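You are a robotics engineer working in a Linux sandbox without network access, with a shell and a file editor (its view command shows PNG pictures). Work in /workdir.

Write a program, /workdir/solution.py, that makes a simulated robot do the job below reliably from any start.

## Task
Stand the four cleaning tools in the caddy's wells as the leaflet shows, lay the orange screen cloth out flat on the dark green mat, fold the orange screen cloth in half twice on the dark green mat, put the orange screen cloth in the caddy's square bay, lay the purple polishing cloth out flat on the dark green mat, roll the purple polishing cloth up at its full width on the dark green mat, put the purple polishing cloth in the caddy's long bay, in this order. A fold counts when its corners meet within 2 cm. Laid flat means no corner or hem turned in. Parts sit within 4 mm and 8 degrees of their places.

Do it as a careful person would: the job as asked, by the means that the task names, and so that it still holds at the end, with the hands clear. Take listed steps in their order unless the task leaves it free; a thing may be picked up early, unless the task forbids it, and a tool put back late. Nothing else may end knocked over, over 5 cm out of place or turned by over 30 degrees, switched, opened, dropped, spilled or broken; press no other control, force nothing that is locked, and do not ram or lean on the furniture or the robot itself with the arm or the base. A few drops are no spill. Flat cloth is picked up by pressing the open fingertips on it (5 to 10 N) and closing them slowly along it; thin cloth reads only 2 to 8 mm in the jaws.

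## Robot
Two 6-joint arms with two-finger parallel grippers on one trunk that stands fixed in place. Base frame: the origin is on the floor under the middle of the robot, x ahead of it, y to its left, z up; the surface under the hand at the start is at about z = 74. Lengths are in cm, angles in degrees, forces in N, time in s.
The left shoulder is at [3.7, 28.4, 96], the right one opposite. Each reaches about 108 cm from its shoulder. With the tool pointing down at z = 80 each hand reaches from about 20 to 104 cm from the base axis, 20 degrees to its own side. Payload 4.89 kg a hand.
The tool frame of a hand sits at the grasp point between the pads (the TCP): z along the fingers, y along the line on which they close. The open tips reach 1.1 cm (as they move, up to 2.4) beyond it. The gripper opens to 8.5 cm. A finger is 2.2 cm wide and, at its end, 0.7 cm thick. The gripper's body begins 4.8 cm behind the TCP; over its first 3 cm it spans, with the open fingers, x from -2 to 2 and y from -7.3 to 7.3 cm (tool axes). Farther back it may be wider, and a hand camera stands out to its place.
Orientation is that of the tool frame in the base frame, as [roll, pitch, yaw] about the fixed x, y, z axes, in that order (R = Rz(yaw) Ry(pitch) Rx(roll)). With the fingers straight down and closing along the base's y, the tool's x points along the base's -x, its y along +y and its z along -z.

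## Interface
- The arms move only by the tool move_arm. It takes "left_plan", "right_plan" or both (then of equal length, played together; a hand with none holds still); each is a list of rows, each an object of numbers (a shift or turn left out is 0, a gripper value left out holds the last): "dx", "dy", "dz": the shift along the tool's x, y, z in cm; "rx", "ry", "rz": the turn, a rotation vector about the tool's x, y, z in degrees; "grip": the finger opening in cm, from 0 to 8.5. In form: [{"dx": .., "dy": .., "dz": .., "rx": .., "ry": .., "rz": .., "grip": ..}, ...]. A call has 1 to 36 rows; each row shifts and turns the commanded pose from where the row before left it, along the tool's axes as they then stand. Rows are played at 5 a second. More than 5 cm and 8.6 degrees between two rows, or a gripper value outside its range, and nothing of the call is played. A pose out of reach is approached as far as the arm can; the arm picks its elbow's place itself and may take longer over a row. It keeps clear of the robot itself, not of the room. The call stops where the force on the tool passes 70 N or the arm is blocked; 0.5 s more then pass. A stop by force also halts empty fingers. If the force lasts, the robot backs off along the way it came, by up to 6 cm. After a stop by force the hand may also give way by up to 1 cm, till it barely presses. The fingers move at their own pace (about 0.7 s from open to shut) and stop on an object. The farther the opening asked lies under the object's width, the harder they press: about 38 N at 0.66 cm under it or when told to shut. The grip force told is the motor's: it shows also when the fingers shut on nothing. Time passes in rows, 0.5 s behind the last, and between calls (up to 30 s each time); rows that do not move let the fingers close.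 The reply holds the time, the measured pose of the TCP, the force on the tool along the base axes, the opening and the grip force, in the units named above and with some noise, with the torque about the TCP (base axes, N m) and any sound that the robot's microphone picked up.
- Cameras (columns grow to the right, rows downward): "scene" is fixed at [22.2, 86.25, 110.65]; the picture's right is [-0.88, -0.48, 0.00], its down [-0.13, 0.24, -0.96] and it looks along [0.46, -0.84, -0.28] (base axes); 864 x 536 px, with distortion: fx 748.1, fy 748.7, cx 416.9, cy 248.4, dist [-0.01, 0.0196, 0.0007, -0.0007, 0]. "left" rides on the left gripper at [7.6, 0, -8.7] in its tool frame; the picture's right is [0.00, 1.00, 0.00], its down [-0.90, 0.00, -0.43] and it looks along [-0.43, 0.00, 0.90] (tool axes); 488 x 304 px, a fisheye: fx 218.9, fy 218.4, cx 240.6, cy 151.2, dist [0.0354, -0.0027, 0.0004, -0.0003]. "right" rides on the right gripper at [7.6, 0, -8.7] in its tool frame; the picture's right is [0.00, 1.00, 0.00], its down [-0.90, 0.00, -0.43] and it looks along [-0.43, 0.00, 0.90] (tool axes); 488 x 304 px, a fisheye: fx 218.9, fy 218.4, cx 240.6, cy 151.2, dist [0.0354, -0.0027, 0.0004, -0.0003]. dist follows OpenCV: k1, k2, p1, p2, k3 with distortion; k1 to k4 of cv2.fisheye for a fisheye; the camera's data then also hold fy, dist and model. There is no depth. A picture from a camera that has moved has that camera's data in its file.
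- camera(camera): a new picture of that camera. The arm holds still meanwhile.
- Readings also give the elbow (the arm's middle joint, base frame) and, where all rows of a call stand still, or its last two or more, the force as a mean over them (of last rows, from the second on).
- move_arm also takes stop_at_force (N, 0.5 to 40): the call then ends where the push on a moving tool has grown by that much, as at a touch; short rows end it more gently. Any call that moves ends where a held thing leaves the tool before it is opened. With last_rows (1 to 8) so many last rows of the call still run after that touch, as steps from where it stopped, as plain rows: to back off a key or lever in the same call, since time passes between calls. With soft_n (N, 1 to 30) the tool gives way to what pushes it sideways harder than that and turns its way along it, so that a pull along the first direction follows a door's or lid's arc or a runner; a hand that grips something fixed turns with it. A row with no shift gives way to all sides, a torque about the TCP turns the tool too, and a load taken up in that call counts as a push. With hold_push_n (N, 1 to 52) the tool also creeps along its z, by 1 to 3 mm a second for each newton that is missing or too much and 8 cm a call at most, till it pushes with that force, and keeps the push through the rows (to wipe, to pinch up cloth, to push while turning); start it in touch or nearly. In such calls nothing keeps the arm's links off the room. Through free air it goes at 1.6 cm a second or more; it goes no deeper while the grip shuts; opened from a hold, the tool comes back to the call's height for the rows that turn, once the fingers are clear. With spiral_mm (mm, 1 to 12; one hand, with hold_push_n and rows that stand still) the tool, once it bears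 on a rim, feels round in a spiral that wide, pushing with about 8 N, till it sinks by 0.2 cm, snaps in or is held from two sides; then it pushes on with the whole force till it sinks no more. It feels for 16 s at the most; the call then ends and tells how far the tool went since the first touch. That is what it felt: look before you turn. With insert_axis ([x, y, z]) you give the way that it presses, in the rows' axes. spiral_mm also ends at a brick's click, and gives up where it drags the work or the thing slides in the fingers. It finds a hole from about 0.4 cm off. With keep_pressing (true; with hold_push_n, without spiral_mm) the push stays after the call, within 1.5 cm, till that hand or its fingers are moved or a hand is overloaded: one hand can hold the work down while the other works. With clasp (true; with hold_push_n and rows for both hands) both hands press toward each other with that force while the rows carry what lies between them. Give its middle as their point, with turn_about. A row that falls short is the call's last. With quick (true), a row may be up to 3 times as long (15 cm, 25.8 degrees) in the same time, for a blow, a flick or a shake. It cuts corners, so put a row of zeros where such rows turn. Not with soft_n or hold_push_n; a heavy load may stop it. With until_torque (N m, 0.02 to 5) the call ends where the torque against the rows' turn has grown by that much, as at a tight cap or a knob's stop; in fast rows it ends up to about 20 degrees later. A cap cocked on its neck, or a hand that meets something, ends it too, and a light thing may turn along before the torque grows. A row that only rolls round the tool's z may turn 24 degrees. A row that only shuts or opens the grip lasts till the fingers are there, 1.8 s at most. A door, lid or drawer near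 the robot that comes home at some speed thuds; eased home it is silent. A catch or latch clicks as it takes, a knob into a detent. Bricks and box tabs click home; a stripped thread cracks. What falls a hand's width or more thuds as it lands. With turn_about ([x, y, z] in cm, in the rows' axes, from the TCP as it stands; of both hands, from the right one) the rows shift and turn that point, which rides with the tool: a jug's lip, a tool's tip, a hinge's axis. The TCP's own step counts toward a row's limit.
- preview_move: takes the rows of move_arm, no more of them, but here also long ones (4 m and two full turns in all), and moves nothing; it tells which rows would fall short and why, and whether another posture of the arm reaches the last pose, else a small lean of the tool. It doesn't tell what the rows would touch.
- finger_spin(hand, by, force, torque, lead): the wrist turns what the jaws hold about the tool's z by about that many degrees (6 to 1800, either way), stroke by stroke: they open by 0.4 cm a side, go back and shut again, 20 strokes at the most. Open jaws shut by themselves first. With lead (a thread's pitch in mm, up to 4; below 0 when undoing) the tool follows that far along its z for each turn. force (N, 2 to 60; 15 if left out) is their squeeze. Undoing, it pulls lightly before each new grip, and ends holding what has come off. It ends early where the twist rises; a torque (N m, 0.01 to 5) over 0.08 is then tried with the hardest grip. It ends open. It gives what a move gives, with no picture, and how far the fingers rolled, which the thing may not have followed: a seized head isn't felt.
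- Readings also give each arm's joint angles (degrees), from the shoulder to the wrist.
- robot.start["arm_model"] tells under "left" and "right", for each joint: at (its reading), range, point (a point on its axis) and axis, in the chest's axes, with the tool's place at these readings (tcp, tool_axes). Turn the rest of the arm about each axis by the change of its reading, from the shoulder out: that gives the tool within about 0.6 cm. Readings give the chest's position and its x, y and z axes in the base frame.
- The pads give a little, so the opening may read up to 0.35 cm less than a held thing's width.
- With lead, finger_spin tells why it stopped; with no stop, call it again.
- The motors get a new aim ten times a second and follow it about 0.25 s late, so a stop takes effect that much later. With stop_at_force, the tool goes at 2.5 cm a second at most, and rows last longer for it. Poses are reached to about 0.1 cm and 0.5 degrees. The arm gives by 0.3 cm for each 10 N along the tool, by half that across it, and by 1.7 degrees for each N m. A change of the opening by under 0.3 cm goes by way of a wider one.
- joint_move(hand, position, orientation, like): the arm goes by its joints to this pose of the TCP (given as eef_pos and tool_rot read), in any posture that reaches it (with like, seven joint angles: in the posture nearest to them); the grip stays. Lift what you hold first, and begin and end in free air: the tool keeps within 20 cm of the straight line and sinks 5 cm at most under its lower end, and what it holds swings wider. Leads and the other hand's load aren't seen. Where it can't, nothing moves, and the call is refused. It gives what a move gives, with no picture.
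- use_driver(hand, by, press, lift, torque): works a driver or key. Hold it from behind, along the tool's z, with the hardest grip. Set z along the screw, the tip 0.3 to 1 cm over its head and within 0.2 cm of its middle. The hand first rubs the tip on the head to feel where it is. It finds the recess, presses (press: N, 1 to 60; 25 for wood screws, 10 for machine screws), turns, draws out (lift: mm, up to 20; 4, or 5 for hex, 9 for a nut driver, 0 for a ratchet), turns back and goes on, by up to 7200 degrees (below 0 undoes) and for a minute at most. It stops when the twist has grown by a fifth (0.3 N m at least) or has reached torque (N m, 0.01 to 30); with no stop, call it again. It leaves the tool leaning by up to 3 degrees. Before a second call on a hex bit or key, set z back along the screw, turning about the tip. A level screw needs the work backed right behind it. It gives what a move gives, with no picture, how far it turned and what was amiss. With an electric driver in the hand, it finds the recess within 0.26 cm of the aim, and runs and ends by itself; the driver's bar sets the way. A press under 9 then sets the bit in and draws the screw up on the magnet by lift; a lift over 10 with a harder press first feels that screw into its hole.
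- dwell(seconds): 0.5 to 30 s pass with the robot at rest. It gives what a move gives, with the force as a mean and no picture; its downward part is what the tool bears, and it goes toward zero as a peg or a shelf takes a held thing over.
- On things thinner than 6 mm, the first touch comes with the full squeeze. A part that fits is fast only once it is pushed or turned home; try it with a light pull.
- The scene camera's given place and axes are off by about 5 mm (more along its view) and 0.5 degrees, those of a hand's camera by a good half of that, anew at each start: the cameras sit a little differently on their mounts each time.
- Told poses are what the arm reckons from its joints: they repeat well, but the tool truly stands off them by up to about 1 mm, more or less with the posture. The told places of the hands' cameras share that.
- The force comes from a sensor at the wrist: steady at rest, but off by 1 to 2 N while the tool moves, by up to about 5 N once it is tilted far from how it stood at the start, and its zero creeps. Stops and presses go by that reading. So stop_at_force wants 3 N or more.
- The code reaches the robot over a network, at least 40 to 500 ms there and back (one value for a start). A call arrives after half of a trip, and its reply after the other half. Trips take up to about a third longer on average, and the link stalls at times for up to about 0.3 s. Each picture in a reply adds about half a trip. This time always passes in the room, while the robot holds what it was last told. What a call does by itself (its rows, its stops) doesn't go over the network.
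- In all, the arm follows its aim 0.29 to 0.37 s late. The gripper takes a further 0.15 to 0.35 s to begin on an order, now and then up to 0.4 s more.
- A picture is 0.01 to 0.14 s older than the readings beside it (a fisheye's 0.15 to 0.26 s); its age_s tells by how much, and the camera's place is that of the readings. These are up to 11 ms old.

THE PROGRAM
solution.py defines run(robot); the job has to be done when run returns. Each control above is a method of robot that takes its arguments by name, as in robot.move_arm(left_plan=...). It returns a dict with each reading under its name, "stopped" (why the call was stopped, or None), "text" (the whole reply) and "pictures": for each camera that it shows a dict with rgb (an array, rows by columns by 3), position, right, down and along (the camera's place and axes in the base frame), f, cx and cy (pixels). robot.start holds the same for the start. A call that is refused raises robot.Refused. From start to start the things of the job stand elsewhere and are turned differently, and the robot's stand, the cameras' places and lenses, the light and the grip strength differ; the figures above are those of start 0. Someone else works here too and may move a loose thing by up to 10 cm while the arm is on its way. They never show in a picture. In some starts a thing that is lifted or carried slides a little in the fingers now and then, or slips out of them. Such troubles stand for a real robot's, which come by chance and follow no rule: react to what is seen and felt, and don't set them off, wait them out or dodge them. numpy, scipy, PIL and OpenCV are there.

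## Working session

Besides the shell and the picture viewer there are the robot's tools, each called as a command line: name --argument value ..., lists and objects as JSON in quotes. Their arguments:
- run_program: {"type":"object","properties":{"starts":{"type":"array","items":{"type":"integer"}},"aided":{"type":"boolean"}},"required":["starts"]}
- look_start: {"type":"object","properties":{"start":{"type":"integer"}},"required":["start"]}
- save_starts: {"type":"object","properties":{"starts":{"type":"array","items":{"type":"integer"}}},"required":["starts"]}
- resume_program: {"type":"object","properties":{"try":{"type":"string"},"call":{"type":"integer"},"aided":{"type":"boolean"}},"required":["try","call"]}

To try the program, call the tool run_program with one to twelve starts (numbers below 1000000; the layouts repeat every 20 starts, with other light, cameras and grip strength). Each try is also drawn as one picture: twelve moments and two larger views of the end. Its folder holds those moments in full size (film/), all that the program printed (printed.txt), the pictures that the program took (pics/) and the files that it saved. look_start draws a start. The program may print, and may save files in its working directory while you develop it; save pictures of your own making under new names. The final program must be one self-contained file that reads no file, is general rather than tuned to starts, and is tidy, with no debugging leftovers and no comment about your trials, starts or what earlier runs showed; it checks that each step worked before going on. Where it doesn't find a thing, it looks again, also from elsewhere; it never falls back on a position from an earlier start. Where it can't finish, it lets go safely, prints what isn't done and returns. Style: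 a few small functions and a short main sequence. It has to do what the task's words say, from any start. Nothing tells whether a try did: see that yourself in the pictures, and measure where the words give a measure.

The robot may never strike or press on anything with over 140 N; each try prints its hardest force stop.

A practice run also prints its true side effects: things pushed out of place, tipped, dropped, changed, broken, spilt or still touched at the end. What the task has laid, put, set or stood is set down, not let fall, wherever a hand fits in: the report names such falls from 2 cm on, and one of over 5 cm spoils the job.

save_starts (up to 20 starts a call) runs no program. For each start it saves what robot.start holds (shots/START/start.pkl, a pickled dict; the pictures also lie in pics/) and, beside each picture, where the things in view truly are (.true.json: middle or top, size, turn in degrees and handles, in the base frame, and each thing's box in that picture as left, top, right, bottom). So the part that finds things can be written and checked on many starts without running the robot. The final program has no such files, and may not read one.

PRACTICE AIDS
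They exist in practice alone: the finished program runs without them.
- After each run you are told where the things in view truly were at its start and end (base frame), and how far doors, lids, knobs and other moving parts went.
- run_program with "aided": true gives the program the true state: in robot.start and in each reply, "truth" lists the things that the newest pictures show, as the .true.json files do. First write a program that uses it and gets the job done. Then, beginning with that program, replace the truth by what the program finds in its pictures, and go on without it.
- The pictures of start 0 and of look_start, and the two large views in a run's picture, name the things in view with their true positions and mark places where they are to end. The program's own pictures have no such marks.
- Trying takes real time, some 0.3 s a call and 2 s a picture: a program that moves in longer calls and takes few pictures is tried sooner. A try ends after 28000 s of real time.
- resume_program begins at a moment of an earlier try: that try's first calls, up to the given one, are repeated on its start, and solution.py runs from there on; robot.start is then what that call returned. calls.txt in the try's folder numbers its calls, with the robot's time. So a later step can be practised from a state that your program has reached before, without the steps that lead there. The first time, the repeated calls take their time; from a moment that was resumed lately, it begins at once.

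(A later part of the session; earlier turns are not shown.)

```bash
cd /workdir; cat al.py; cat mx.py; grep -v "^   TXT" runs/035_start0/log.txt | cut -c1-220 | head -60
```

```text
import sys,re
from dev import *
S=lib()
# al.py runs(comma, e.g. 032_start11) w cols tagregex : scene crops, hand crops and top views in order
ims=[];lab=[];pat=re.compile(sys.argv[4]); H=int(os.environ.get('H',70)); G=int(os.environ.get('G',110))
for r in sys.argv[1].split(','):
  run=glob.glob(f'runs/{r}' if 'start' in r else f'runs/{r}_*')[0]; A={}
  for m in re.finditer(r'p(\d+)\] (PEEK|ACT|SNAP) (\S+)',open(run+'/log.txt').read()): A[int(m[1])-1]=(m[2],m[3])
  for l in looks(run):
    k,tag=A.get(l['n'],('-','-'))
    if not (pat.fullmatch(tag) or pat.fullmatch(k[0]+tag)) or k=='-': continue
    c=S.ORANGE if l['cloth']==S.ORANGE.name else S.PURPLE
    if k=='PEEK': im=u8(view(S,l))[180-G:180+G,240-G:240+G]
    elif k=='SNAP':
        p=load(l['file']); t=tru(l).get(c.name)
        if not t: continue
        u,v=proj(p,t['centre']).astype(int); u=min(max(u,H),864-H); v=min(max(v,H),536-H); im=np.clip(p['rgb']*1.3,0,255).astype(np.uint8)[v-H:v+H,u-H:u+H]
    else: h=float(os.environ.get('HALF',12)); t=tru(l).get(c.name); im=cloth_top(S,l,c,half=h,res=h/200,marks=False,centre=np.array(t['centre'][:2]) if t else None)
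    ims.append(cv2.resize(im,(600,600),interpolation=cv2.INTER_CUBIC)); lab.append(f"{r.replace('_start',':')} {l['n']} {tag}")
sheet(ims,int(sys.argv[3]),w=int(sys.argv[2]),labels=lab)
import sys,re
from dev import *
S=lib()
# mx.py run starts(comma) O|P w cols tagregex : looks with matching tags over several starts
c=S.ORANGE if sys.argv[3]=='O' else S.PURPLE; w=int(sys.argv[4]); n=int(sys.argv[5]); pat=re.compile(sys.argv[6])
ims=[];lab=[];H=int(os.environ.get('H',90))
for st in sys.argv[2].split(','):
  run=f'runs/{sys.argv[1]}_start{st}'
  A={}
  for m in re.finditer(r'p(\d+)\] (?:ACT |SNAP )?((?<=ACT )\S+|(?<=SNAP )\S+|FLAT|tail|next|taut|ends)',open(run+"/log.txt").read()): A[int(m[1])-(m[2]!="taut")]=m[2]
  for l in looks(run):
    if l.get('cloth')!=c.name or not pat.fullmatch(A.get(l['n'],'-')): continue
    if l['hand']=='scene':
        p=load(l['file']); t=tru(l).get(c.name)
        if not t: continue
        u,v=proj(p,t['centre']).astype(int); u=min(max(u,H),864-H); v=min(max(v,H),536-H)
        im=cv2.resize(np.clip(p['rgb']*1.4,0,255).astype(np.uint8)[v-H:v+H,u-H:u+H],(600,600),interpolation=cv2.INTER_CUBIC)
    else:
        h=float(os.environ.get('HALF',17 if c is S.ORANGE else 22)); im=cloth_top(S,l,c,half=h,res=h/200,marks=False)
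    ims.append(im); lab.append(f"{st}:{l['n']} {A.get(l['n'],'')}")
sheet(ims,n,w=w,labels=lab)
[46s/83 p13] swab tube 0.84 true-est [-0.08  0.17] z [74.0, 82.5] tilt 0
[53s/89 p13] width 2.62
[64s/107 p16] over well [0.06, -0.01] 0.77 true-est [-0.07 -0.  ] z [80.4, 88.9] tilt 0
[68s/113 p16] down [-0.01, 0.06, 0.49]
[76s/122 p17] seated 0.79 0 true-est [-0.06  0.03] z [74.4, 82.9] tilt 0
[84s/133 p19] screen cleaner bottle 0.75 true-est [-0.12  0.14] z [74.0, 86.4] tilt 0
[93s/141 p19] width 3.57
[105s/164 p22] over well [-0.01, 0.07] 0.67 true-est [-0.02 -0.05] z [80.3, 92.7] tilt 0
[108s/168 p22] down [0.06, -0.04, 3.42]
[128s/199 p22] spiral [-0.04, 0.16, 0.54]
[134s/205 p23] seated 0.63 0 true-est [-0.05  0.16] z [74.4, 86.8] tilt 0
[142s/213 p25] keyboard brush 0.67 true-est [-0.11  0.19] z [74.0, 86.1] tilt 0
[149s/219 p25] width 2.31
   STOP 158.4 stopped in row 4 (right hand): the held thing left the tool; the commanded pose is now the measured one
[165s/239 p28] seated 0.15 0 true-est [ 0.72 -5.24] z [74.0, 80.3] tilt 107
[169s/244 p29] seated 0.13 0 true-est [ 0.67 -5.28] z [74.0, 80.3] tilt 107
[175s/250 p30] seated 0.14 1.5 true-est [ 0.77 -5.26] z [74.0, 80.3] tilt 107
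[184s/259 p32] fallen keyboard brush [65.09, -40.32, 74.87] -72.0 [0.0, 0.0, 1.0] true-est [-0.56  0.58] z [74.0, 80.3] tilt 107
   STOP 189.4 stopped in row 17 (right hand): the arm was blocked (forearm on something outside); the commanded pose is now the measured one
   SHORT 189.4 [(array([ 67.09464954, -46.5037555 ,  81.7       ]), array([ 67.22, -44.51,  89.99]))]
   STOP 195.3 stopped in row 3 (right hand): the arm was blocked (forearm on something outside); the commanded pose is now the measured one
[207s/290 p34] fallen keyboard brush [64.61, -40.33, 74.87] -69.0 [0.0, 0.0, 1.0] true-est [-0.38  0.48] z [74.0, 80.3] tilt 107
   STOP 212.0 stopped in row 17 (right hand): the arm was blocked (forearm on something outside); the commanded pose is now the measured one
   SHORT 212.0 [(array([ 66.94382174, -46.3974735 ,  81.7       ]), array([ 67.04, -45.84,  90.79]))]
   STOP 216.3 stopped in row 2 (right hand): the arm was blocked (forearm on something outside); the commanded pose is now the measured one
   STOP 218.8 stopped in row 2 (right hand): the arm was blocked; the commanded pose is now the measured one
   SHORT 218.8 [(array([ 67.03, -45.66,  91.  ]), array([ 66.95, -45.57,  84.13]))]
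[228s/314 p36] fallen keyboard brush [64.88, -40.18, 74.87] -71.0 [0.0, 0.0, 1.0] true-est [-0.45  0.4 ] z [74.0, 80.3] tilt 107
   STOP 232.7 stopped in row 17 (right hand): the arm was blocked (forearm on something outside); the commanded pose is now the measured one
   SHORT 232.7 [(array([ 66.99535813, -46.32267667,  81.7       ]), array([ 67.14, -45.78,  90.82]))]
   STOP 237.5 stopped in row 2 (right hand): the arm was blocked (forearm on something outside); the commanded pose is now the measured one
[249s/339 p38] fallen keyboard brush [64.69, -40.18, 74.87] -70.0 [0.0, 0.0, 1.0] true-est [-0.36  0.37] z [74.0, 80.3] tilt 107
   STOP 253.4 stopped in row 17 (right hand): the arm was blocked (forearm on something outside); the commanded pose is now the measured one
   SHORT 253.4 [(array([ 66.91381002, -46.29298601,  81.7       ]), array([ 66.99, -45.79,  90.75]))]
   STOP 257.6 stopped in row 2 (right hand): the arm was blocked; the commanded pose is now the measured one
   STOP 260.2 stopped in row 2 (right hand): the arm was blocked; the commanded pose is now the measured one
   SHORT 260.2 [(array([ 67. , -45.6,  91. ]), array([ 66.91, -45.56,  84.25]))]
[269s/367 p40] fallen keyboard brush [64.99, -40.13, 74.87] -72.0 [0.0, 0.0, 1.0] true-est [-0.46  0.39] z [74.0, 80.3] tilt 107
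   STOP 273.8 stopped in row 17 (right hand): the arm was blocked (forearm on something outside); the commanded pose is now the measured one
   SHORT 273.8 [(array([ 66.99958301, -46.31620621,  81.7       ]), array([ 67.06, -45.87,  90.81]))]
   STOP 278.3 stopped in row 2 (right hand): the arm was blocked (forearm on something outside); the commanded pose is now the measured one
   STOP 280.9 stopped in row 2 (right hand): the arm was blocked; the commanded pose is now the measured one
   SHORT 280.9 [(array([ 66.96, -45.59,  91.  ]), array([ 67.05, -45.6 ,  85.58]))]
[290s/392 p42] fallen keyboard brush [64.8, -39.87, 74.87] -71.0 [0.0, 0.0, 1.0] true-est [-0.37  0.09] z [74.0, 80.3] tilt 107
   STOP 294.9 stopped in row 17 (right hand): the arm was blocked (forearm on something outside); the commanded pose is now the measured one
   SHORT 294.9 [(array([ 66.91199178, -46.0168822 ,  81.7       ]), array([ 67.  , -45.66,  90.74]))]
   STOP 300.8 stopped in row 3 (right hand): the arm was blocked (forearm on something outside); the commanded pose is now the measured one
[313s/420 p44] fallen keyboard brush [64.71, -40.19, 74.87] -70.0 [0.0, 0.0, 1.0] true-est [-0.38  0.38] z [74.0, 80.3] tilt 107
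   STOP 317.4 stopped in row 17 (right hand): the arm was blocked (forearm on something outside); the commanded pose is now the measured one
   SHORT 317.4 [(array([ 66.93359231, -46.29927358,  81.7       ]), array([ 67.08, -45.77,  90.77]))]
   STOP 321.9 stopped in row 2 (right hand): the arm was blocked (forearm on something outside); the commanded pose is now the measured one
   STOP 324.6 stopped in row 2 (right hand): the arm was blocked; the commanded pose is now the measured one
   SHORT 324.6 [(array([ 67.  , -45.59,  91.  ]), array([ 67.04, -45.53,  84.55]))]
[334s/446 p46] Failed: the keyboard brush does not stand in its well
```

```bash
cd /workdir; cat src/40_tools.py
```

```text
# ---------------------------------------------------------------- looking round

def spare_reach(hand, pos, rot):
    """How much farther the arm could stretch at this pose; negative if it doesn't get there."""
    axes = rot.as_matrix()
    wrist = pos - 24.2 * axes[:, 2] - at(BASE[hand], 96)
    azimuth = bearing(wrist) + SIDE[hand] * np.degrees(np.arcsin(12.3 / max(np.hypot(*wrist[:2]), 13)))
    across = at(heading(azimuth + 90), 0)
    link = unit(np.cross(axes[:, 2], across))
    if link @ axes[:, 0] > 0.97:            # the last joint is at its end
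        return -10.0
    return 81.0 - np.linalg.norm(wrist - across * (wrist @ across) - 10 * link)


def reachable(hand, pos, rot):
    """The pose, drawn towards the arm's base as far as it takes to reach it."""
    pos = np.array(pos, float)
    for _ in range(40):
        if spare_reach(hand, pos, rot) > 1:
            break
        pos[:2] -= unit(pos[:2] - BASE[hand])
    return Pose(pos, rot)


def travel(rig, goals, height=TRAVEL):
    """Takes hands up, across and down to their poses."""
    paths = {}
    for hand, goal in goals.items():
        start = rig.pos(hand)
        paths[hand] = [Pose(at(start, max(start[2], height))),
                       Pose(at(goal.pos, max(goal.pos[2], height)), goal.rot, goal.grip), Pose(goal.pos)]
    return rig.move(paths)


def resting(hand, mat):
    return Pose(at(mat.centre + [-8, 42 * SIDE[hand]], TABLE + 30), facing(), OPEN)


def look_from(rig, hand, xy, height, yaw=0.0, lean=10.0):
    travel(rig, {hand: reachable(hand, at(xy, TABLE + height), facing(yaw, lean))._replace(grip=OPEN)})
    return rig.look(hand)


def survey(rig):
    """Finds the mat and trues the hand cameras on its edges. Gives its frame and the views taken."""
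    rough = None
    for fallback in ((62, 0), (50, -12), (75, 12), (50, 12), (75, -12)):
        seen = np.vstack([view.patch(largest(green(view))) for view in map(rig.look, HANDS)])
        middle = np.percentile(seen, [2, 98], axis=0).mean(0) if len(seen) > 2000 else np.array(fallback, float)
        travel(rig, {"left": resting("left", Frame(middle, 0)),
                     "right": Pose(at(middle - [0, 8], TABLE + 38), facing(0, 10), OPEN)})
        views = {hand: [rig.look(hand)] for hand in HANDS}
        rough = spot_mat(views["right"][0])
        if rough:
            break
    if not rough:
        raise Failed("the mat was not found")
    for x, y, height, yaw, lean in ((-9, 19, 22, -25, 0), (12, 20, 23, 35, 15), (0, 28, 26, -75, 5)):
        travel(rig, {h: reachable(h, at(rough[0].centre + [x, y * SIDE[h]], TABLE + height), facing(yaw * SIDE[h], lean))
                     for h in HANDS})
        for hand in HANDS:
            views[hand].append(rig.look(hand))
    rig.mount, mat, _ = calibrate(views, *rough)
    return mat, views["right"] + views["left"]


def find_caddy(rig, near):
    """The caddy's frame, from a view of the right hand straight over it."""
    for shift in ((0, 0), (0, 0), (-12, 0), (12, 0), (0, -15), (0, 15)):
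        caddy = spot_caddy(look_from(rig, "right", np.add(near, shift), 26), np.add(near, shift))
        if caddy and dist(caddy.centre, np.add(near, shift)) > 8:
            caddy = spot_caddy(look_from(rig, "right", caddy.centre, 26), caddy.centre)
        if caddy:
            return caddy
    raise Failed("the caddy was not found")


# ---------------------------------------------------------------- standing the tools in their wells

CARRY = 14.3                 # a carried tool's foot is this high over the table, above the other tools


def hand_balls(opening):
    """Balls (x, y, z, radius in the tool frame) that enclose the fingers, the gripper and its camera."""
    half, tip = opening / 2, tip_reach(opening)
    fingers = [(0, half + 0.6, tip - 1.2, 1.2), (0, half + 0.8, tip - 3, 1.4), (0, half + 1.8, -2.8, 1.9),
               (0, half / 2 + 3.4, -6.5, 2.1)]
    return np.array(fingers + [(x, -y, z, r) for x, y, z, r in fingers]
                    + [(0, 0, -11, 4.3), (0, 0, -16, 4.5), (0, 0, -22, 5.5), (8.3, 0, -10.2, 2.8)])


def tool_balls(tool, stance):
    return np.array([(*(stance.foot + height * stance.axis), radius) for _, profile in tool.parts
                     for height, radius in [*profile, np.mean(profile, 0)]])


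def clearance(pose, obstacles):
    """The gap between the hand at a pose and the nearest of some balls."""
    balls = hand_balls(pose.grip)
    middles = pose.pos + pose.rot.apply(balls[:, :3])
    return np.min(dist(middles[:, None], obstacles[:, :3]) - balls[:, 3:] - obstacles[:, 3], initial=9.0)


def best_turn(hand, point, rot, opening, obstacles):
    """The roomiest way to hold the hand, turned about the vertical, at a point and above it; and its merit."""
    def merit(turn):
        pose = Pose(point, Rotation.from_euler("z", turn, degrees=True) * rot, opening)
        room = min(clearance(pose._replace(pos=point + UP * rise), obstacles) for rise in (0, 3))
        reach = min(spare_reach(hand, point + UP * rise, pose.rot) for rise in (0, CARRY))
        yaw = abs(lean_and_yaw(pose.rot)[3])
        return min(room, 2.0) + 2 * min(reach, 0) - yaw / 200 - 9 * (yaw > 150), pose
    return max(map(merit, range(0, 360, 10)), key=lambda option: option[0])


def plan_grasp(tool, stance, well, obstacles):
    """The right hand's pose to take a standing tool: upright if reach allows, else leaning."""
    options = []
    for lean in (0, -12, -24, -36, -45):
        merit, pose = best_turn("right", stance.foot + UP * tool.hold, facing(0, lean), tool.width + 2.4, obstacles)
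        onward, _ = best_turn("right", at(well, FLOOR + tool.hold), pose.rot, tool.width + 1.2, obstacles)
        options.append((min(merit, onward) + lean / 30, pose))
    return max(options, key=lambda option: option[0])[1]


def holding(held, rot, foot):
    """The hand's pose that brings the foot of the held tool to a point."""
    return Pose(foot - rot.apply(held.foot), rot)


def let_go(rig, hand, opening):
    rig.grip(hand, opening, rows=3)
    rig.move({hand: reachable(hand, at(rig.pos(hand), max(rig.pos(hand)[2], TABLE + 17)), rig.rot(hand))})


def lift_tool(rig, tool, stance, grasp):
    """Comes down on a tool, grips and lifts it. Gives its stance in the tool frame, or None."""
    over = grasp.pos + UP * (length(tool) + 2.8 - tool.hold if stance.axis[2] else 5)
    travel(rig, {"right": grasp._replace(pos=over)}, TABLE + 16.5)
    rig.move({"right": grasp}, stop_at_force=5)
    if dist(rig.pos("right"), grasp.pos) < 0.8:
        rig.grip("right", min(tool.width, 2 * girth(tool)) - 1.2, rows=4)
        back = rig.rot("right").inv()
        held = Stance(back.apply(stance.foot - rig.pos("right")) * [1, 0, 1], back.apply(stance.axis))
        say(rig, 'width', rig.width("right"))  #DEV
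        if abs(rig.width("right") - tool.width) < 0.9:
            high = reachable("right", grasp.pos + UP * CARRY, grasp.rot)
            if not rig.move({"right": [Pose(grasp.pos + UP), high]}, speed=15):
                return held
    let_go(rig, "right", grasp.grip)
    return None


def after_sliding(rig, view, tool, held):
    """The held tool's stance in the tool frame as the hand's camera shows it, or None if it is gone."""
    pos, rot = rig.pos("right"), rig.rot("right")
    likeness = Likeness(tool, [view], pos)
    score, slide = max((likeness(Stance(pos + rot.apply(held.foot - s * held.axis), rot.apply(held.axis))), s)
                       for s in np.arange(-1, 6, 0.2))
    say(rig, 'slide', float(slide), float(score)) if abs(slide) > 0.5 or score < 0.55 else 0  #DEV
    if score < 0.25:
        return None
    return held._replace(foot=held.foot - slide * held.axis) if slide > 0.7 else held


def take_tool(rig, tool, stance, well, obstacles):
    """Looks closely at a standing tool from two places and takes it, unless it has moved."""
    grasp = plan_grasp(tool, stance, well, obstacles)
    sideways = grasp.rot.apply([0, 1, 0])
    over = at(grasp.pos, TABLE + 16.5)
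    aside = over + at(turned(sideways[:2], -90), 0) * 5 + sideways * np.copysign(7, sideways @ (rig.pos("right") - over))
    views = []
    for place in (aside, over):
        travel(rig, {"right": reachable("right", place, grasp.rot)._replace(grip=OPEN)}, TABLE + 16.5)
        views.append(rig.look("right"))
    (seen, score), (last, _) = spot_standing(tool, views), spot_standing(tool, views[1:])
    if score < 0.35 or not last or max(dist(seen.foot, stance.foot), 3 * dist(seen.foot, last.foot)) > 2:
        say(rig, 'moved?', float(score), seen and seen.foot, last and last.foot)  #DEV
        return None
    stance = sharpened(tool, views, seen)
    say(rig, tool.name, float(score), terr(rig, tool.name, stance.foot))  #DEV
    return lift_tool(rig, tool, stance, grasp._replace(pos=stance.foot + UP * tool.hold))


def insert_tool(rig, tool, held, caddy, obstacles):
    """Carries the held tool to its well and lowers it in. Gives the caddy's frame as last seen."""
    for _ in range(4):
        seat = at(placed(caddy, tool.well), FLOOR + tool.hold)
        rot = best_turn("right", seat, rig.rot("right"), tool.width + 1.2, obstacles)[1].rot
        rot = Rotation.align_vectors([UP], [rot.apply(held.axis)])[0] * rot
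        held = after_sliding(rig, rig.look("right"), tool, held)
        if not held or travel(rig, {"right": reachable("right", *holding(held, rot, at(caddy.centre, TABLE + CARRY))[:2])},
                              TABLE + CARRY - rot.apply(held.foot)[2]):
            break
        view = rig.look("right")
        caddy, held = spot_caddy(view, caddy.centre) or caddy, after_sliding(rig, view, tool, held)
        well = placed(caddy, tool.well)
        if not held or rig.move({"right": [holding(held, rot, at(well, z)) for z in (TABLE + CARRY, WELL_RIM + 3)]}):
            break
        again, share = fit_rims(rig.look("right"), caddy)
        say(rig, 'over well', placed(again, tool.well) - well, float(share), terr(rig, tool.name, well))  #DEV
        if share > 0.4 and dist(placed(again, tool.well), well) < 0.4:
            mouth, bottom = (holding(held, rot, at(well, z)) for z in (WELL_RIM + 0.5, FLOOR - 0.5))
            rig.move({"right": [mouth, bottom]}, speed=2.2, stop_at_force=4)
            say(rig, 'down', rig.pos("right") - bottom.pos)  #DEV
            if rig.pos("right")[2] > bottom.pos[2] + 0.85 and rig.width("right") > tool.width - 0.9:
                rig.still("right", 3, hold_push_n=8, spiral_mm=4, insert_axis=rot.inv().apply(-UP).tolist())
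                say(rig, 'spiral', rig.pos("right") - bottom.pos)  #DEV
            break
    else:
        set_tool_down(rig, tool, held, rig.rot("right"), standing(placed(caddy, SQUARE_BAY.middle), FLOOR))
    let_go(rig, "right", tool.width + 1.2)
    return caddy


def seated(rig, tool, caddy):
    """Looks whether a tool stands on the floor of its well. Gives that and the caddy's frame."""
    for yaw in (0, 60, -60):
        view = look_from(rig, "right", placed(caddy, tool.well) - heading(yaw) * 3, 19, yaw, 0)
        caddy = spot_caddy(view, caddy.centre) or caddy
        well = placed(caddy, tool.well)
        likeness = Likeness(above(tool, WELL_RIM - FLOOR), [view], at(well, FLOOR + 7))
        score, rise = max((likeness(standing(well, FLOOR + z)), z) for z in (0, 1.5, 3))
        say(rig, 'seated', float(score), rise, terr(rig, tool.name, well))  #DEV
        if score > 0.3 and rise == 0:
            return True, caddy
    return False, caddy


def set_tool_down(rig, tool, held, rot, stance):
    pose = holding(held, rot, stance.foot)
    if not travel(rig, {"right": Pose(pose.pos + UP * 3, rot)}):
        rig.move({"right": Pose(pose.pos - UP, rot)}, speed=2, stop_at_force=4)
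    let_go(rig, "right", 2 * girth(tool) + 2.5)


def raise_fallen(rig, tool, stance, mat, obstacles):
    """Stands a fallen tool up on a free spot; if it lies badly for that, lays it down better first."""
    spots = grid(mat.centre - [4, 4], 10, 2).reshape(-1, 2)
    spot = max(spots, key=lambda p: min(dist(p, obstacles[:, :2]).min(), 17) - dist(p, (6, -42)) / 20)
    direction, opening = bearing(stance.axis), 2 * girth(tool) + 2.6
    grasp = Pose(at(stance.foot + stance.axis * (5 if girth(tool) > 2 else 6.5), TABLE + 2.7), facing(direction, 45), opening)
    easy = min(spare_reach("right", grasp.pos + UP * rise, grasp.rot) for rise in (0, CARRY)) > 0
    if easy and abs(direction) < 150 and clearance(grasp, obstacles) > 0.5:
        rot, goal = best_turn("right", at(spot, TABLE + 7), facing(0, -45), opening, obstacles)[1].rot, standing(spot)
    else:
        grasp = Pose(at(stance.foot + stance.axis * 4.5, TABLE + 2.6), facing(wrap(direction, 180)), opening)
        rot, goal = facing(wrap(direction, 180) - direction - 115), lying(tool, spot, -115)
    say(rig, 'fallen', tool.name, stance.foot, float(direction), goal.axis, terr(rig, tool.name, stance.foot + stance.axis * length(tool) / 2))  #DEV
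    held = lift_tool(rig, tool, stance, grasp)
    if held:
        set_tool_down(rig, tool, held, rot, goal)


def find_tool(rig, tool, mat, near):
    """A tool's stance, from pairs of views: round where it was, then over the rest of the table."""
    for place in (near, *(mat.centre + shift for shift in ((0, -22), (0, -50), (0, 5), (18, -8)))):
        stance = None
        for _ in range(2):
            stance = spot_tool(tool, [look_from(rig, "right", place[:2] + [2, side], 22) for side in (-7, 7)])
            if not stance or dist(stance.foot[:2], place[:2]) < 13:
                break
            place = stance.foot
        if stance:
            return stance
    raise Failed(f"the {tool.name} was not found")


def stand_tools(rig, mat, caddy, views):
    """Stands each tool in its well, in the leaflet's order. Gives the caddy's frame."""
    stances = {tool.name: spot_tool(tool, views) or find_tool(rig, tool, mat, mat.centre) for tool in TOOLS}
    for tool in TOOLS:
        for _ in range(8):
            stance = stances[tool.name]
            obstacles = np.vstack([tool_balls(t, stances[t.name]) for t in TOOLS if t is not tool])
            if stance.axis[2] == 0:
                raise_fallen(rig, tool, stance, mat, obstacles)
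            elif held := take_tool(rig, tool, stance, placed(caddy, tool.well), obstacles):
                done, caddy = seated(rig, tool, insert_tool(rig, tool, held, caddy, obstacles))
                if done:
                    stances[tool.name] = standing(placed(caddy, tool.well), FLOOR)
                    break
            stances[tool.name] = find_tool(rig, tool, mat, rig.pos("right"))
        else:
            raise Failed(f"the {tool.name} does not stand in its well")
    return caddy
```

View /workdir/runs/035_start0/film.png

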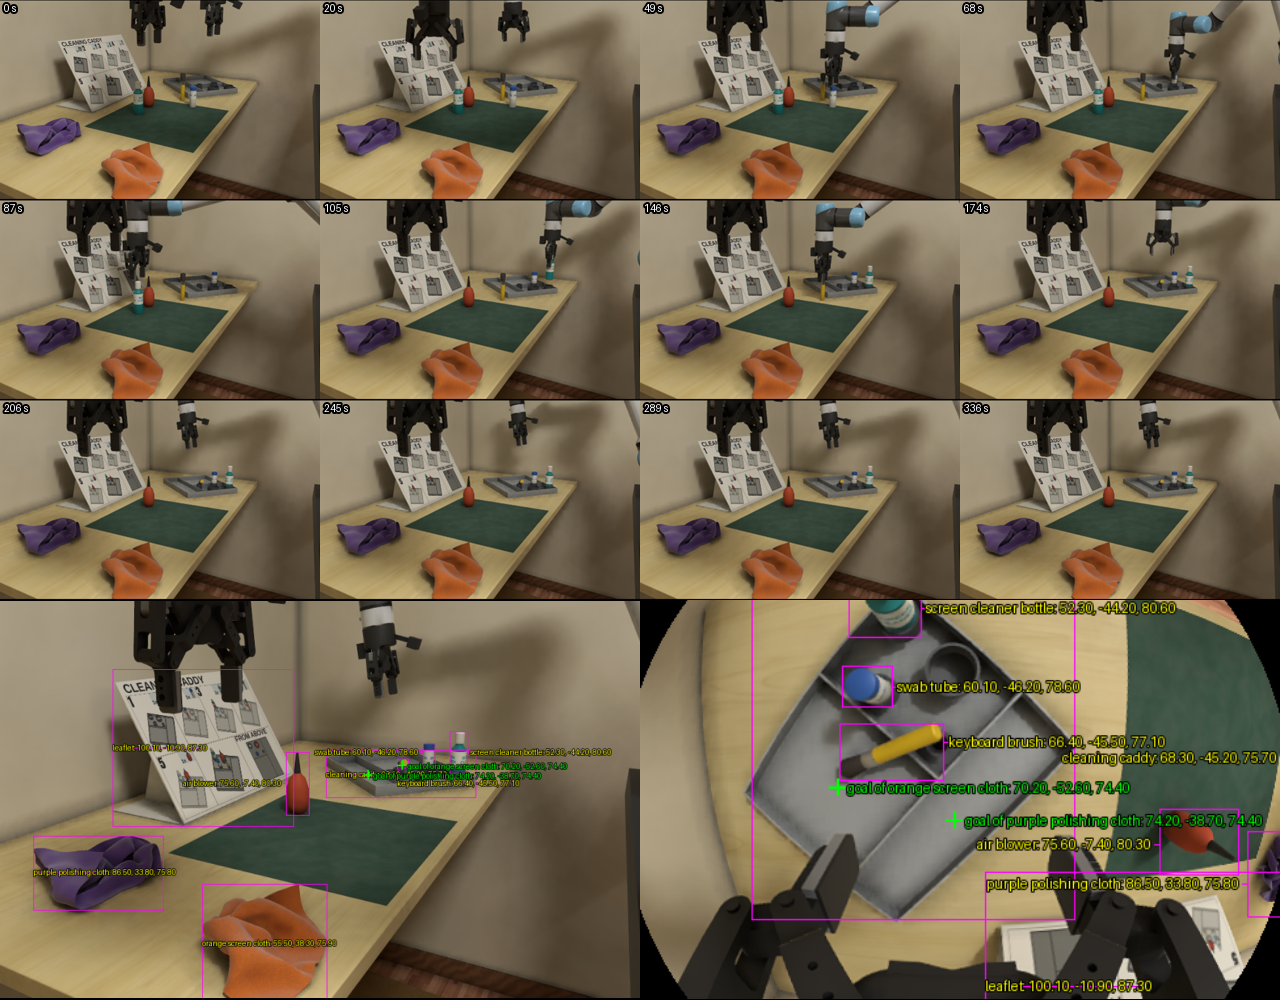

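```bash
cd /workdir; HALF=13 python3 al.py 035_start1,035_start2,035_start3,035_start4,035_start5,035_start6,035_start7,035_start8,035_start9,035_start10,035_start11 260 6 bay
```

```text
(no output)
```

View /workdir/v/a.png

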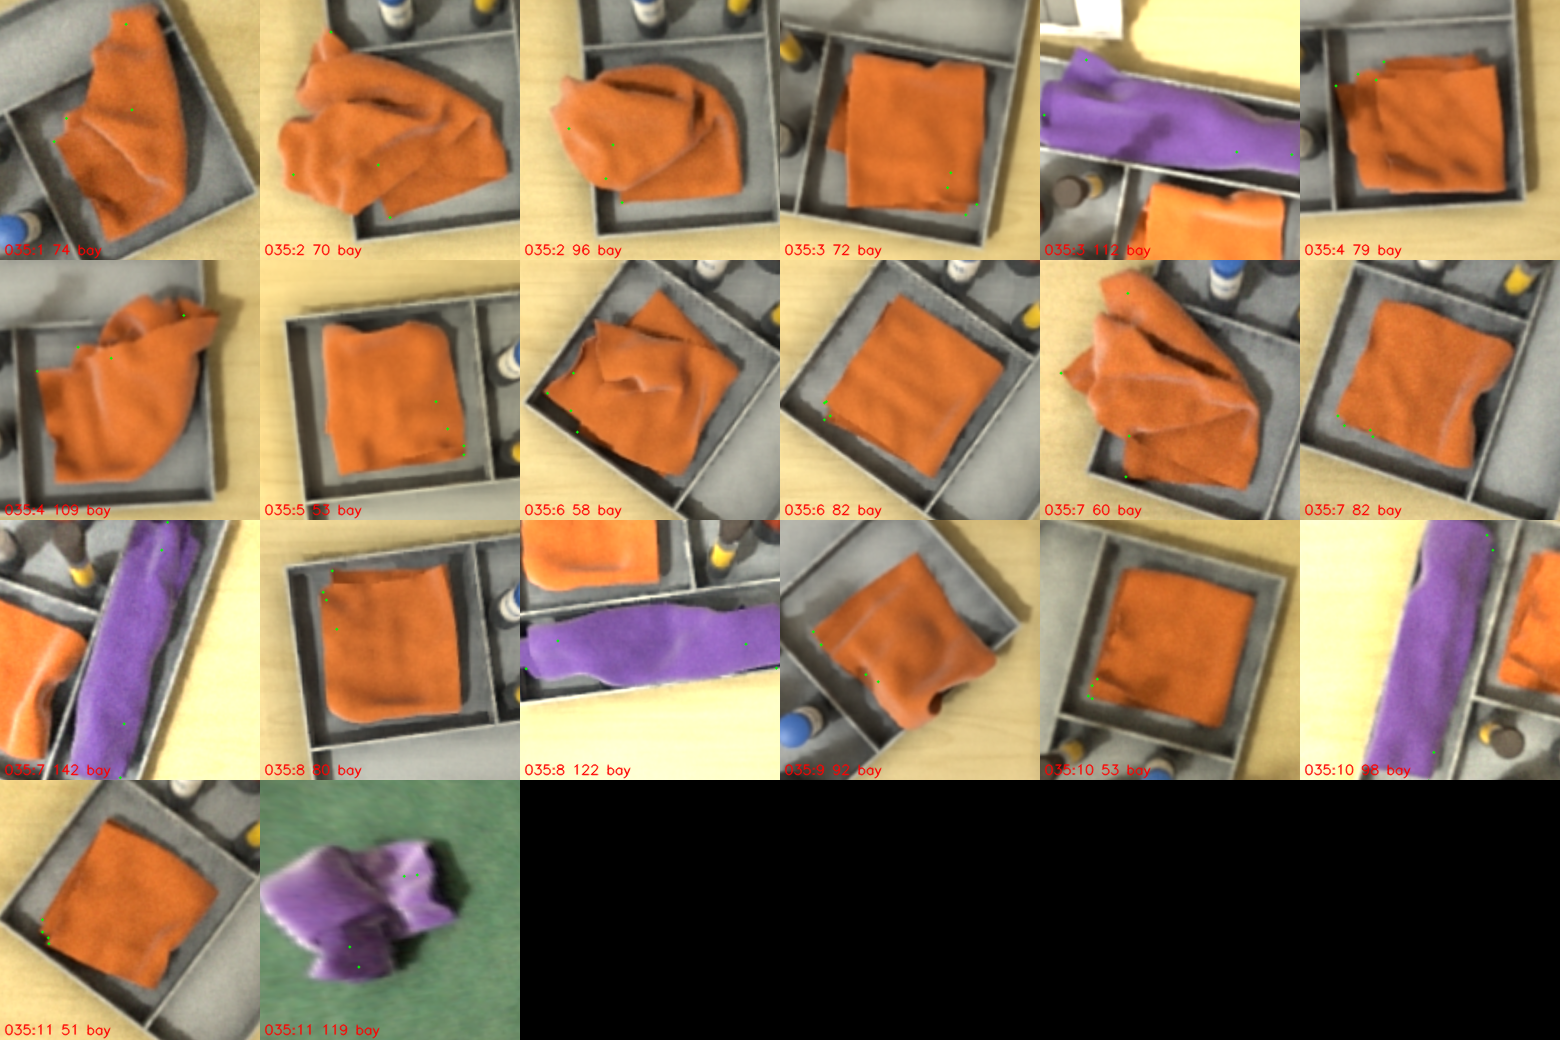

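```bash
cd /workdir; for s in 1 2 3 4 5 6 7 8 9 10 11; do echo "== $s"; grep -v "^   TXT" runs/035_start$s/log.txt | grep -B3 -A3 "SNAP over" | grep -v "^--" | grep -v STOWED| sed 's/\/[0-9]* p/ p/; s/, /,/g' | cut -c1-190 | grep -v "rolled\|ends\|SNAP pat\|orange "; done
```

```text
== 1
[661s p72] ACT folded [14.02,14.08] [0.36,0.61,0.57,0.51] TF [0.4 0.4 0.6 0.8 1.1 1.3] top 1.5
[677s p73] pinched [0.88] [0.32]
[688s p74] SNAP over [[83.3,-51.1,80.3],[85.2,-43.3,88.9],[87.1,-41.1,90.6],[92.2,-52.5,80.8]] 102.4 [8.52,0.24]
[702s p75] ACT bay [12.91,8.49] [20.92,12.86] [0.57,6.27,1.87,3.26] TF [ 2.7  6.7  8.5  8.7 11.2 13.8] top 5.3
[717s p78] ACT fetch
== 2
[630s p68] ACT folded [14.89,13.84] [0.36,0.48,0.33,1.2] TF [1.  1.4 1.7 2.2 2.5 3.5] top 2.2
[647s p69] pinched [0.8] [0.35]
[655s p70] SNAP over [[56.9,-38.7,90.9],[73.2,-40.5,79.0],[64.3,-34.4,80.1],[62.5,-40.7,90.8]] 102.9 [8.47,0.77]
[668s p71] ACT bay [15.03,11.81] [21.18,15.57] [2.91,0.15,2.35,6.39] TF [ 5.4  8.6 10.7 14.2 15.  19.6] top 4.2
[683s p74] ACT fetch
[1006s p94] ACT folded [14.04,14.33] [0.35,1.05,1.03,0.68] TF [0.8 1.1 1.1 1.5 1.5 2.5] top 2.2
[1023s p95] pinched [1.05] [0.31]
[1031s p96] SNAP over [[60.1,-36.0,89.9],[68.0,-31.4,81.9],[65.9,-42.6,79.7],[60.7,-39.1,88.5]] 102.3 [8.5,0.84]
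[1044s p97] ACT bay [12.3,7.33] [17.71,13.23] [3.25,1.35,3.72,0.58] TF [2.9 3.5 4.7 5.9 6.2 9.1] top 6.1
[1058s p100] ACT fetch
== 3
[838s p70] ACT folded [14.07,14.88] [0.55,1.37,0.87,0.44] TF [0.4 0.7 2.1 2.3 2.4 2.6] top 1.7
[856s p71] pinched [0.33] [0.27]
[867s p72] SNAP over [[49.3,-59.5,91.3],[50.2,-59.2,91.0],[46.1,-61.1,91.5],[48.0,-60.7,90.2]] 103.3 [8.51,0.33]
[882s p73] ACT bay [8.75,8.04] [15.11,15.21] [0.69,1.89,2.59,1.23] TF [1.5 1.5 3.2 3.4 4.1 4.5] top 3.6
[888s p74] purple [20.9] 0.31 0 T [13.6 10.1  9.3 13.8] top 5.6 open 0.34
[1342s p110] pinched [0.76] [0.02]
[1352s p111] SNAP over [[75.0,-46.1,112.6],[80.6,-38.3,95.6],[75.4,-35.3,94.3],[75.6,-40.4,112.3]] 116.1 [8.51,0.76]
[1365s p112] SNAP set [[71.0,-65.1,75.0],[80.5,-44.5,78.4],[75.0,-40.3,74.8],[71.3,-59.6,75.5]] 78.4 [8.51,5.02]
[1370s p113] ACT bay [4.75,14.22] [7.25,19.58] [0.23,0.1,5.22,2.02] TF [1.5 1.5 3.2 3.4 4.1 4.5] top 3.6
[1385s p115] Failed: the purple polishing cloth would not lie flat
== 4
[869s p77] ACT folded [15.13,13.8] [0.37,0.41,0.75,0.53] TF [0.8 1.5 2.1 2.8 3.  3.8] top 2.6
[887s p78] pinched [0.84] [0.31]
[898s p79] SNAP over [[87.3,-48.0,92.1],[86.5,-46.3,90.8],[85.4,-44.4,91.4],[85.3,-48.9,89.4]] 103.1 [8.51,0.47]
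[915s p80] ACT bay [8.14,8.73] [13.66,16.42] [1.38,2.09,2.8,0.4] TF [2.  2.  2.5 2.9 4.1 5.4] top 3.7
[943s p86] ACT fetch
[1323s p107] ACT folded [13.71,13.72] [0.34,0.58,0.28,0.63] TF [0.3 0.5 0.6 1.  1.  1.3] top 2.4
[1341s p108] pinched [1.04] [0.28]
[1352s p109] SNAP over [[80.1,-53.5,79.8],[87.5,-59.2,81.2],[84.4,-45.8,91.5],[83.4,-49.8,89.0]] 102.8 [8.51,0.97]
[1368s p110] ACT bay [11.38,10.74] [14.12,20.75] [2.81,3.27,2.93,6.02] TF [ 3.5  4.8  7.5  8.7 11.3 15.8] top 6.6
== 5
[443s p51] ACT folded [13.79,15.04] [0.3,0.81,0.81,0.62] TF [0.4 0.6 2.6 2.6 3.1 3.1] top 2.2
[461s p52] pinched [0.32] [0.22]
[470s p53] SNAP over [[72.8,-48.3,89.7],[72.1,-48.4,91.0],[75.3,-47.0,90.2],[75.2,-47.1,91.0]] 103.3 [8.48,0.32]
[485s p54] ACT bay [8.11,7.18] [14.57,13.16] [1.81,0.86,0.6,0.58] TF [1.1 2.4 3.  3.2 5.2 6.1] top 4.4
[491s p55] purple [22.4] 0.32 0 T [10.8 10.5  8.4 11.6] top 6.1 open 0.34
== 6
[534s p56] ACT folded [15.14,15.68] [1.65,3.4,0.42,1.23] TF [0.8 3.2 3.3 3.3 3.9 4. ] top 3.5
[551s p57] pinched [0.33] [0.33]
[559s p58] SNAP over [[55.0,-24.8,92.6],[55.9,-25.5,87.9],[55.0,-26.8,90.7],[56.5,-30.0,88.7]] 103.0 [8.52,0.33]
[574s p59] ACT bay [8.34,8.56] [15.42,15.68] [3.7,2.63,0.68,2.1] TF [2.2 3.2 3.5 3.8 5.  5.9] top 3.9
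[590s p62] ACT fetch
[909s p80] ACT folded [13.81,14.05] [0.34,0.88,0.33,0.32] TF [0.3 0.3 1.1 1.3 1.3 1.5] top 2.0
[927s p81] pinched [0.72] [0.31]
[935s p82] SNAP over [[55.6,-26.8,90.3],[55.1,-26.5,91.2],[53.7,-29.5,90.6],[56.5,-26.1,90.7]] 103.3 [8.49,0.36]
[949s p83] ACT bay [7.58,7.4] [12.83,14.06] [3.04,0.78,0.82,0.67] TF [0.3 0.9 1.4 1.5 1.8 2. ] top 3.0
[955s p84] purple [22.9] 0.27 0 T [12.1 10.1  8.1 16. ] top 4.7 open 0.28
== 7
[506s p58] ACT folded [13.97,14.91] [0.79,1.12,0.68,0.64] TF [1.3 1.9 2.1 2.1 2.3 3. ] top 2.1
[524s p59] pinched [0.83] [0.3]
[531s p60] SNAP over [[60.4,-13.2,81.3],[66.8,-23.4,80.5],[53.4,-21.3,90.7],[57.5,-15.9,90.3]] 102.8 [8.48,0.88]
[545s p61] ACT bay [14.1,11.03] [23.31,14.76] [3.38,5.26,4.66,2.9] TF [ 4.3  9.4 10.4 12.3 14.4 18.4] top 4.9
[561s p64] ACT fetch
[826s p80] ACT folded [14.14,14.06] [0.27,0.95,1.49,0.81] TF [0.9 1.  1.6 1.8 1.9 2.8] top 2.9
[844s p81] pinched [0.44] [0.35]
[851s p82] SNAP over [[53.2,-19.4,90.7],[55.3,-15.8,90.5],[54.4,-17.5,91.0],[54.8,-17.1,92.2]] 103.9 [8.53,0.39]
[865s p83] ACT bay [8.52,7.57] [13.89,13.49] [0.45,0.99,0.69,0.54] TF [0.9 1.2 2.6 3.1 3.5 4.1] top 4.2
[871s p84] purple [21.1] 0.27 0 T [14.9 10.8  7.5 15. ] top 6.5 open 0.29
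[1615s p140] pinched [0.73] [0.04]
[1625s p141] SNAP over [[75.0,-47.7,93.2],[70.2,-48.1,111.9],[66.1,-46.4,114.8],[76.6,-48.0,96.3]] 116.8 [8.45,0.65]
[1638s p142] SNAP set [[71.8,-47.0,76.2],[51.6,-42.6,75.7],[46.2,-42.2,76.1],[69.0,-46.4,77.2]] 78.9 [8.45,5.04]
[1642s p143] ACT bay [3.97,14.25] [6.85,24.95] [1.31,1.27,4.16,0.19] TF [0.9 1.2 2.6 3.1 3.5 4.1] top 4.2
== 8
[956s p78] ACT folded [14.8,15.11] [0.88,1.28,0.72,1.27] TF [0.4 0.9 2.  2.1 2.3 2.3] top 2.0
[975s p79] pinched [0.8] [0.36]
[984s p80] SNAP over [[73.1,-23.5,90.4],[76.1,-23.4,88.8],[76.5,-24.1,87.0],[75.6,-22.8,89.9]] 102.8 [8.53,0.32]
[1001s p81] ACT bay [8.18,6.93] [14.66,13.3] [0.74,1.32,1.26,0.71] TF [0.9 2.3 3.  3.1 4.  5.8] top 3.7
[1008s p82] purple [19.4] 0.28 0 T [15.  10.1  8.4 17.4] top 5.2 open 0.31
[1452s p120] pinched [1.41] [0.03]
[1463s p121] SNAP over [[52.6,-51.9,92.5],[55.5,-45.8,111.1],[54.7,-44.4,115.8],[54.2,-53.2,97.4]] 116.3 [8.4,0.76]
[1477s p122] SNAP set [[51.4,-48.2,74.9],[54.1,-26.3,74.5],[51.3,-23.1,76.2],[53.8,-45.1,77.4]] 79.9 [8.4,5.0]
[1483s p123] ACT bay [4.07,15.35] [7.74,26.36] [1.89,1.44,2.07,0.59] TF [0.9 2.3 3.  3.1 4.  5.8] top 3.7
== 9
[1036s p90] ACT folded [13.75,14.2] [0.44,0.69,0.78,0.4] TF [0.7 0.7 2.4 2.5 3.  3. ] top 2.1
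[1054s p91] pinched [0.39] [0.28]
[1065s p92] SNAP over [[76.7,-36.1,90.2],[78.6,-33.9,90.7],[78.4,-33.6,89.7],[77.4,-35.3,90.8]] 103.8 [8.53,0.36]
[1080s p93] ACT bay [10.09,6.57] [13.98,12.71] [0.54,0.43,1.51,0.62] TF [1.4 1.5 5.4 6.8 6.8 8.2] top 6.5
[1097s p96] ACT fetch
== 10
[433s p51] ACT folded [13.83,14.0] [0.28,1.07,0.81,0.7] TF [0.4 0.5 0.7 2.  2.  2.1] top 2.5
[451s p52] pinched [1.08] [0.31]
[462s p53] SNAP over [[78.9,-45.0,89.3],[78.8,-46.0,89.4],[81.5,-42.5,90.6],[80.2,-44.9,89.7]] 102.6 [8.52,1.08]
[475s p54] ACT bay [7.01,7.3] [13.54,13.96] [0.56,1.1,0.4,0.57] TF [0.6 1.1 1.4 1.9 2.7 3. ] top 3.1
[481s p55] purple [19.8] 0.33 0 T [19.3 10.2  8.  18.5] top 5.9 open 0.36
[1028s p96] pinched [1.59] [0.06]
[1036s p97] SNAP over [[63.7,-42.2,93.1],[72.4,-42.1,113.7],[73.5,-42.4,114.1],[62.2,-41.6,98.4]] 117.5 [8.37,0.72]
[1049s p98] SNAP set [[68.0,-43.0,74.5],[91.1,-49.4,75.3],[92.6,-48.8,74.9],[70.8,-43.5,75.3]] 78.3 [8.37,5.01]
[1052s p99] ACT bay [4.1,11.87] [5.95,22.34] [0.2,4.96,0.31,0.11] TF [0.6 1.1 1.4 1.9 2.7 3. ] top 3.1
== 11
[406s p49] ACT folded [13.91,13.78] [0.22,0.55,0.51,0.79] TF [0.6 0.9 1.  1.1 1.2 1.5] top 2.2
[422s p50] pinched [0.4] [0.38]
[430s p51] SNAP over [[77.3,-18.7,92.9],[76.6,-23.7,89.4],[76.8,-21.8,91.2],[78.1,-19.5,90.9]] 103.1 [8.51,0.36]
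[443s p52] ACT bay [7.42,8.58] [13.12,14.6] [0.78,0.76,1.01,2.35] TF [0.9 0.9 1.3 1.4 1.9 2.6] top 3.3
[448s p53] purple [25.4] 0.21 0 T [ 4.5  7.5  9.  10.7] top 5.6 open 0.22
[1425s p117] pinched [0.63] [0.08]
[1435s p118] SNAP over [[78.4,-51.3,114.2],[85.4,-56.2,100.0],[84.6,-56.6,94.1],[78.8,-51.6,111.7]] 116.6 [8.42,0.59]
   STOP 1436.7 stopped in row 4 (right hand): the arm was blocked (forearm on something outside); the commanded pose is now the measured one
   SHORT 1436.7 [(array([ 65.58759379,-41.90892578, 77.6       ]),array([ 81.16,-53.17,113.33]))]
[1447s p119] SNAP set [[71.0,9.4,75.1],[80.1,4.9,74.6],[80.2,3.6,74.1],[73.0,10.3,75.0]] 81.0 [8.42,5.02]
```

```bash
cd /workdir; HALF=16 python3 al.py 035_start1,035_start2,035_start3,035_start4,035_start5,035_start6,035_start7,035_start8,035_start9,035_start10,035_start11 200 8 folded; cat dev.py
```

```text
import json,cv2,numpy as np,glob,os,pickle
def load(p):
    d=json.load(open(p.replace('.png','.json')))
    for k in ('position','right','down','along','dist'): d[k]=np.array(d[k],float)
    d['rgb']=cv2.imread(p)[:,:,::-1].copy(); return d
def proj(pic,P):
    P=np.asarray(P,float); q=(P-pic['position'])@np.array([pic['right'],pic['down'],pic['along']]).T
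    k=pic['dist']
    if pic['model']=='fisheye':
        r=np.hypot(q[...,0],q[...,1])+1e-9; t=np.arctan2(r,q[...,2]); t2=t*t
        s=t*(1+t2*(k[0]+t2*(k[1]+t2*(k[2]+t2*k[3]))))/r; x,y=q[...,0]*s,q[...,1]*s
    else:
        a,b=q[...,0]/q[...,2],q[...,1]/q[...,2]; r=a*a+b*b; s=1+r*(k[0]+r*(k[1]+r*k[4]))
        x=a*s+2*k[2]*a*b+k[3]*(r+2*a*a); y=b*s+k[2]*(r+2*b*b)+2*k[3]*a*b
    return np.stack([pic['cx']+pic['f']*x,pic['cy']+pic['fy']*y],-1)
def top(pic,c,half,z,res=0.05,yaw=0):
    """up = +x, left = +y"""
    g=np.arange(half,-half,-res); X,Y=np.meshgrid(g,g,indexing='ij'); a=np.radians(yaw)
    P=np.stack([c[0]+X*np.cos(a)-Y*np.sin(a),c[1]+X*np.sin(a)+Y*np.cos(a),0*X+z],-1)
    uv=proj(pic,P).astype(np.float32)
    return cv2.remap(pic['rgb'],uv[...,0],uv[...,1],cv2.INTER_CUBIC)
def sheet(ims,cols,name='v/a.png',w=None,rgb=True,labels=None):
    if w: ims=[cv2.resize(i,(w,int(round(i.shape[0]*w/i.shape[1]))),interpolation=cv2.INTER_AREA) for i in ims]
    H=max(i.shape[0] for i in ims);W=max(i.shape[1] for i in ims)
    rows=-(-len(ims)//cols); o=np.zeros((rows*H,cols*W,3),np.uint8)
    for k,i in enumerate(ims):
        if i.ndim==2: i=np.dstack([i]*3)
        o[k//cols*H:k//cols*H+i.shape[0],k%cols*W:k%cols*W+i.shape[1]]=i
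        if labels: cv2.putText(o,str(labels[k]),(k%cols*W+4,k//cols*H+H-6),0,.45,(255,0,0),1,cv2.LINE_AA)
    cv2.imwrite(name,o[:,:,::-1] if rgb else o)
def looks(run):
    """all looks of a run, in order, with their pictures"""
    L=[json.loads(l) for l in open(run+'/looks.jsonl')]
    F=[f for f in sorted(glob.glob(run+'/pics/*.png'),key=lambda f:int(os.path.basename(f).split('_')[0])) if not os.path.basename(f).startswith('000_')]
    F=F[len(F)-len(L):] if len(F)>len(L) else F
    for l,f in zip(L,F): l['file']=f
    return L
def lib(*parts):
    import types; m=types.ModuleType('s')
    for f in (parts or sorted(glob.glob('/workdir/src/[0-9]*.py'))): exec(compile(open(f).read(),f,'exec'),m.__dict__)
    return m
def view(S,l,mount=None):
    return S.View(load(l['file']),np.array(l['mount']) if mount is None else mount,S.Pose(np.array(l['pos']),S.Rotation.from_euler('xyz',l['rot'],degrees=True),l['width']))
def u8(v): return np.clip(v.rgb,0,255).astype(np.uint8)
def tru(l): return {t['name']:t for t in l['truth'] or []}
np.set_printoptions(precision=2,suppress=True,linewidth=200)
def cloth_top(S,l,cloth,half=21,res=.14,marks=True,centre=None):
    v=view(S,l); P,whole=S.spot_cloth(v,cloth,S.Frame(np.array([55.,5]),0)); c=centre if centre is not None else (S.middle_of(P) if P is not None else v.eye[:2])
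    G=S.grid(c,half,res)[::-1,::-1]; im=np.clip(S.sample(v.rgb,v.pixels(S.at(G,74.2)))*(1.1 if cloth is S.ORANGE else 1.5),0,255).astype(np.uint8)
    px=lambda p:tuple(np.round(((c+half-np.array(p)[:2])/res)[::-1]).astype(int).tolist())
    if marks and P is not None:
        for p in P[::3]: cv2.circle(im,px(p),0,(255,255,255))
        if S.area(P)>.6*np.prod(cloth.size):
            K=S.spread_corners(P,cloth.size); cv2.polylines(im,[np.array([px(k) for k in K])],True,(255,255,0))
    t=tru(l).get(cloth.name)
    if t:
        for k in t['own_corners']: cv2.circle(im,px(k),2,(0,255,0),-1)
    return im
```

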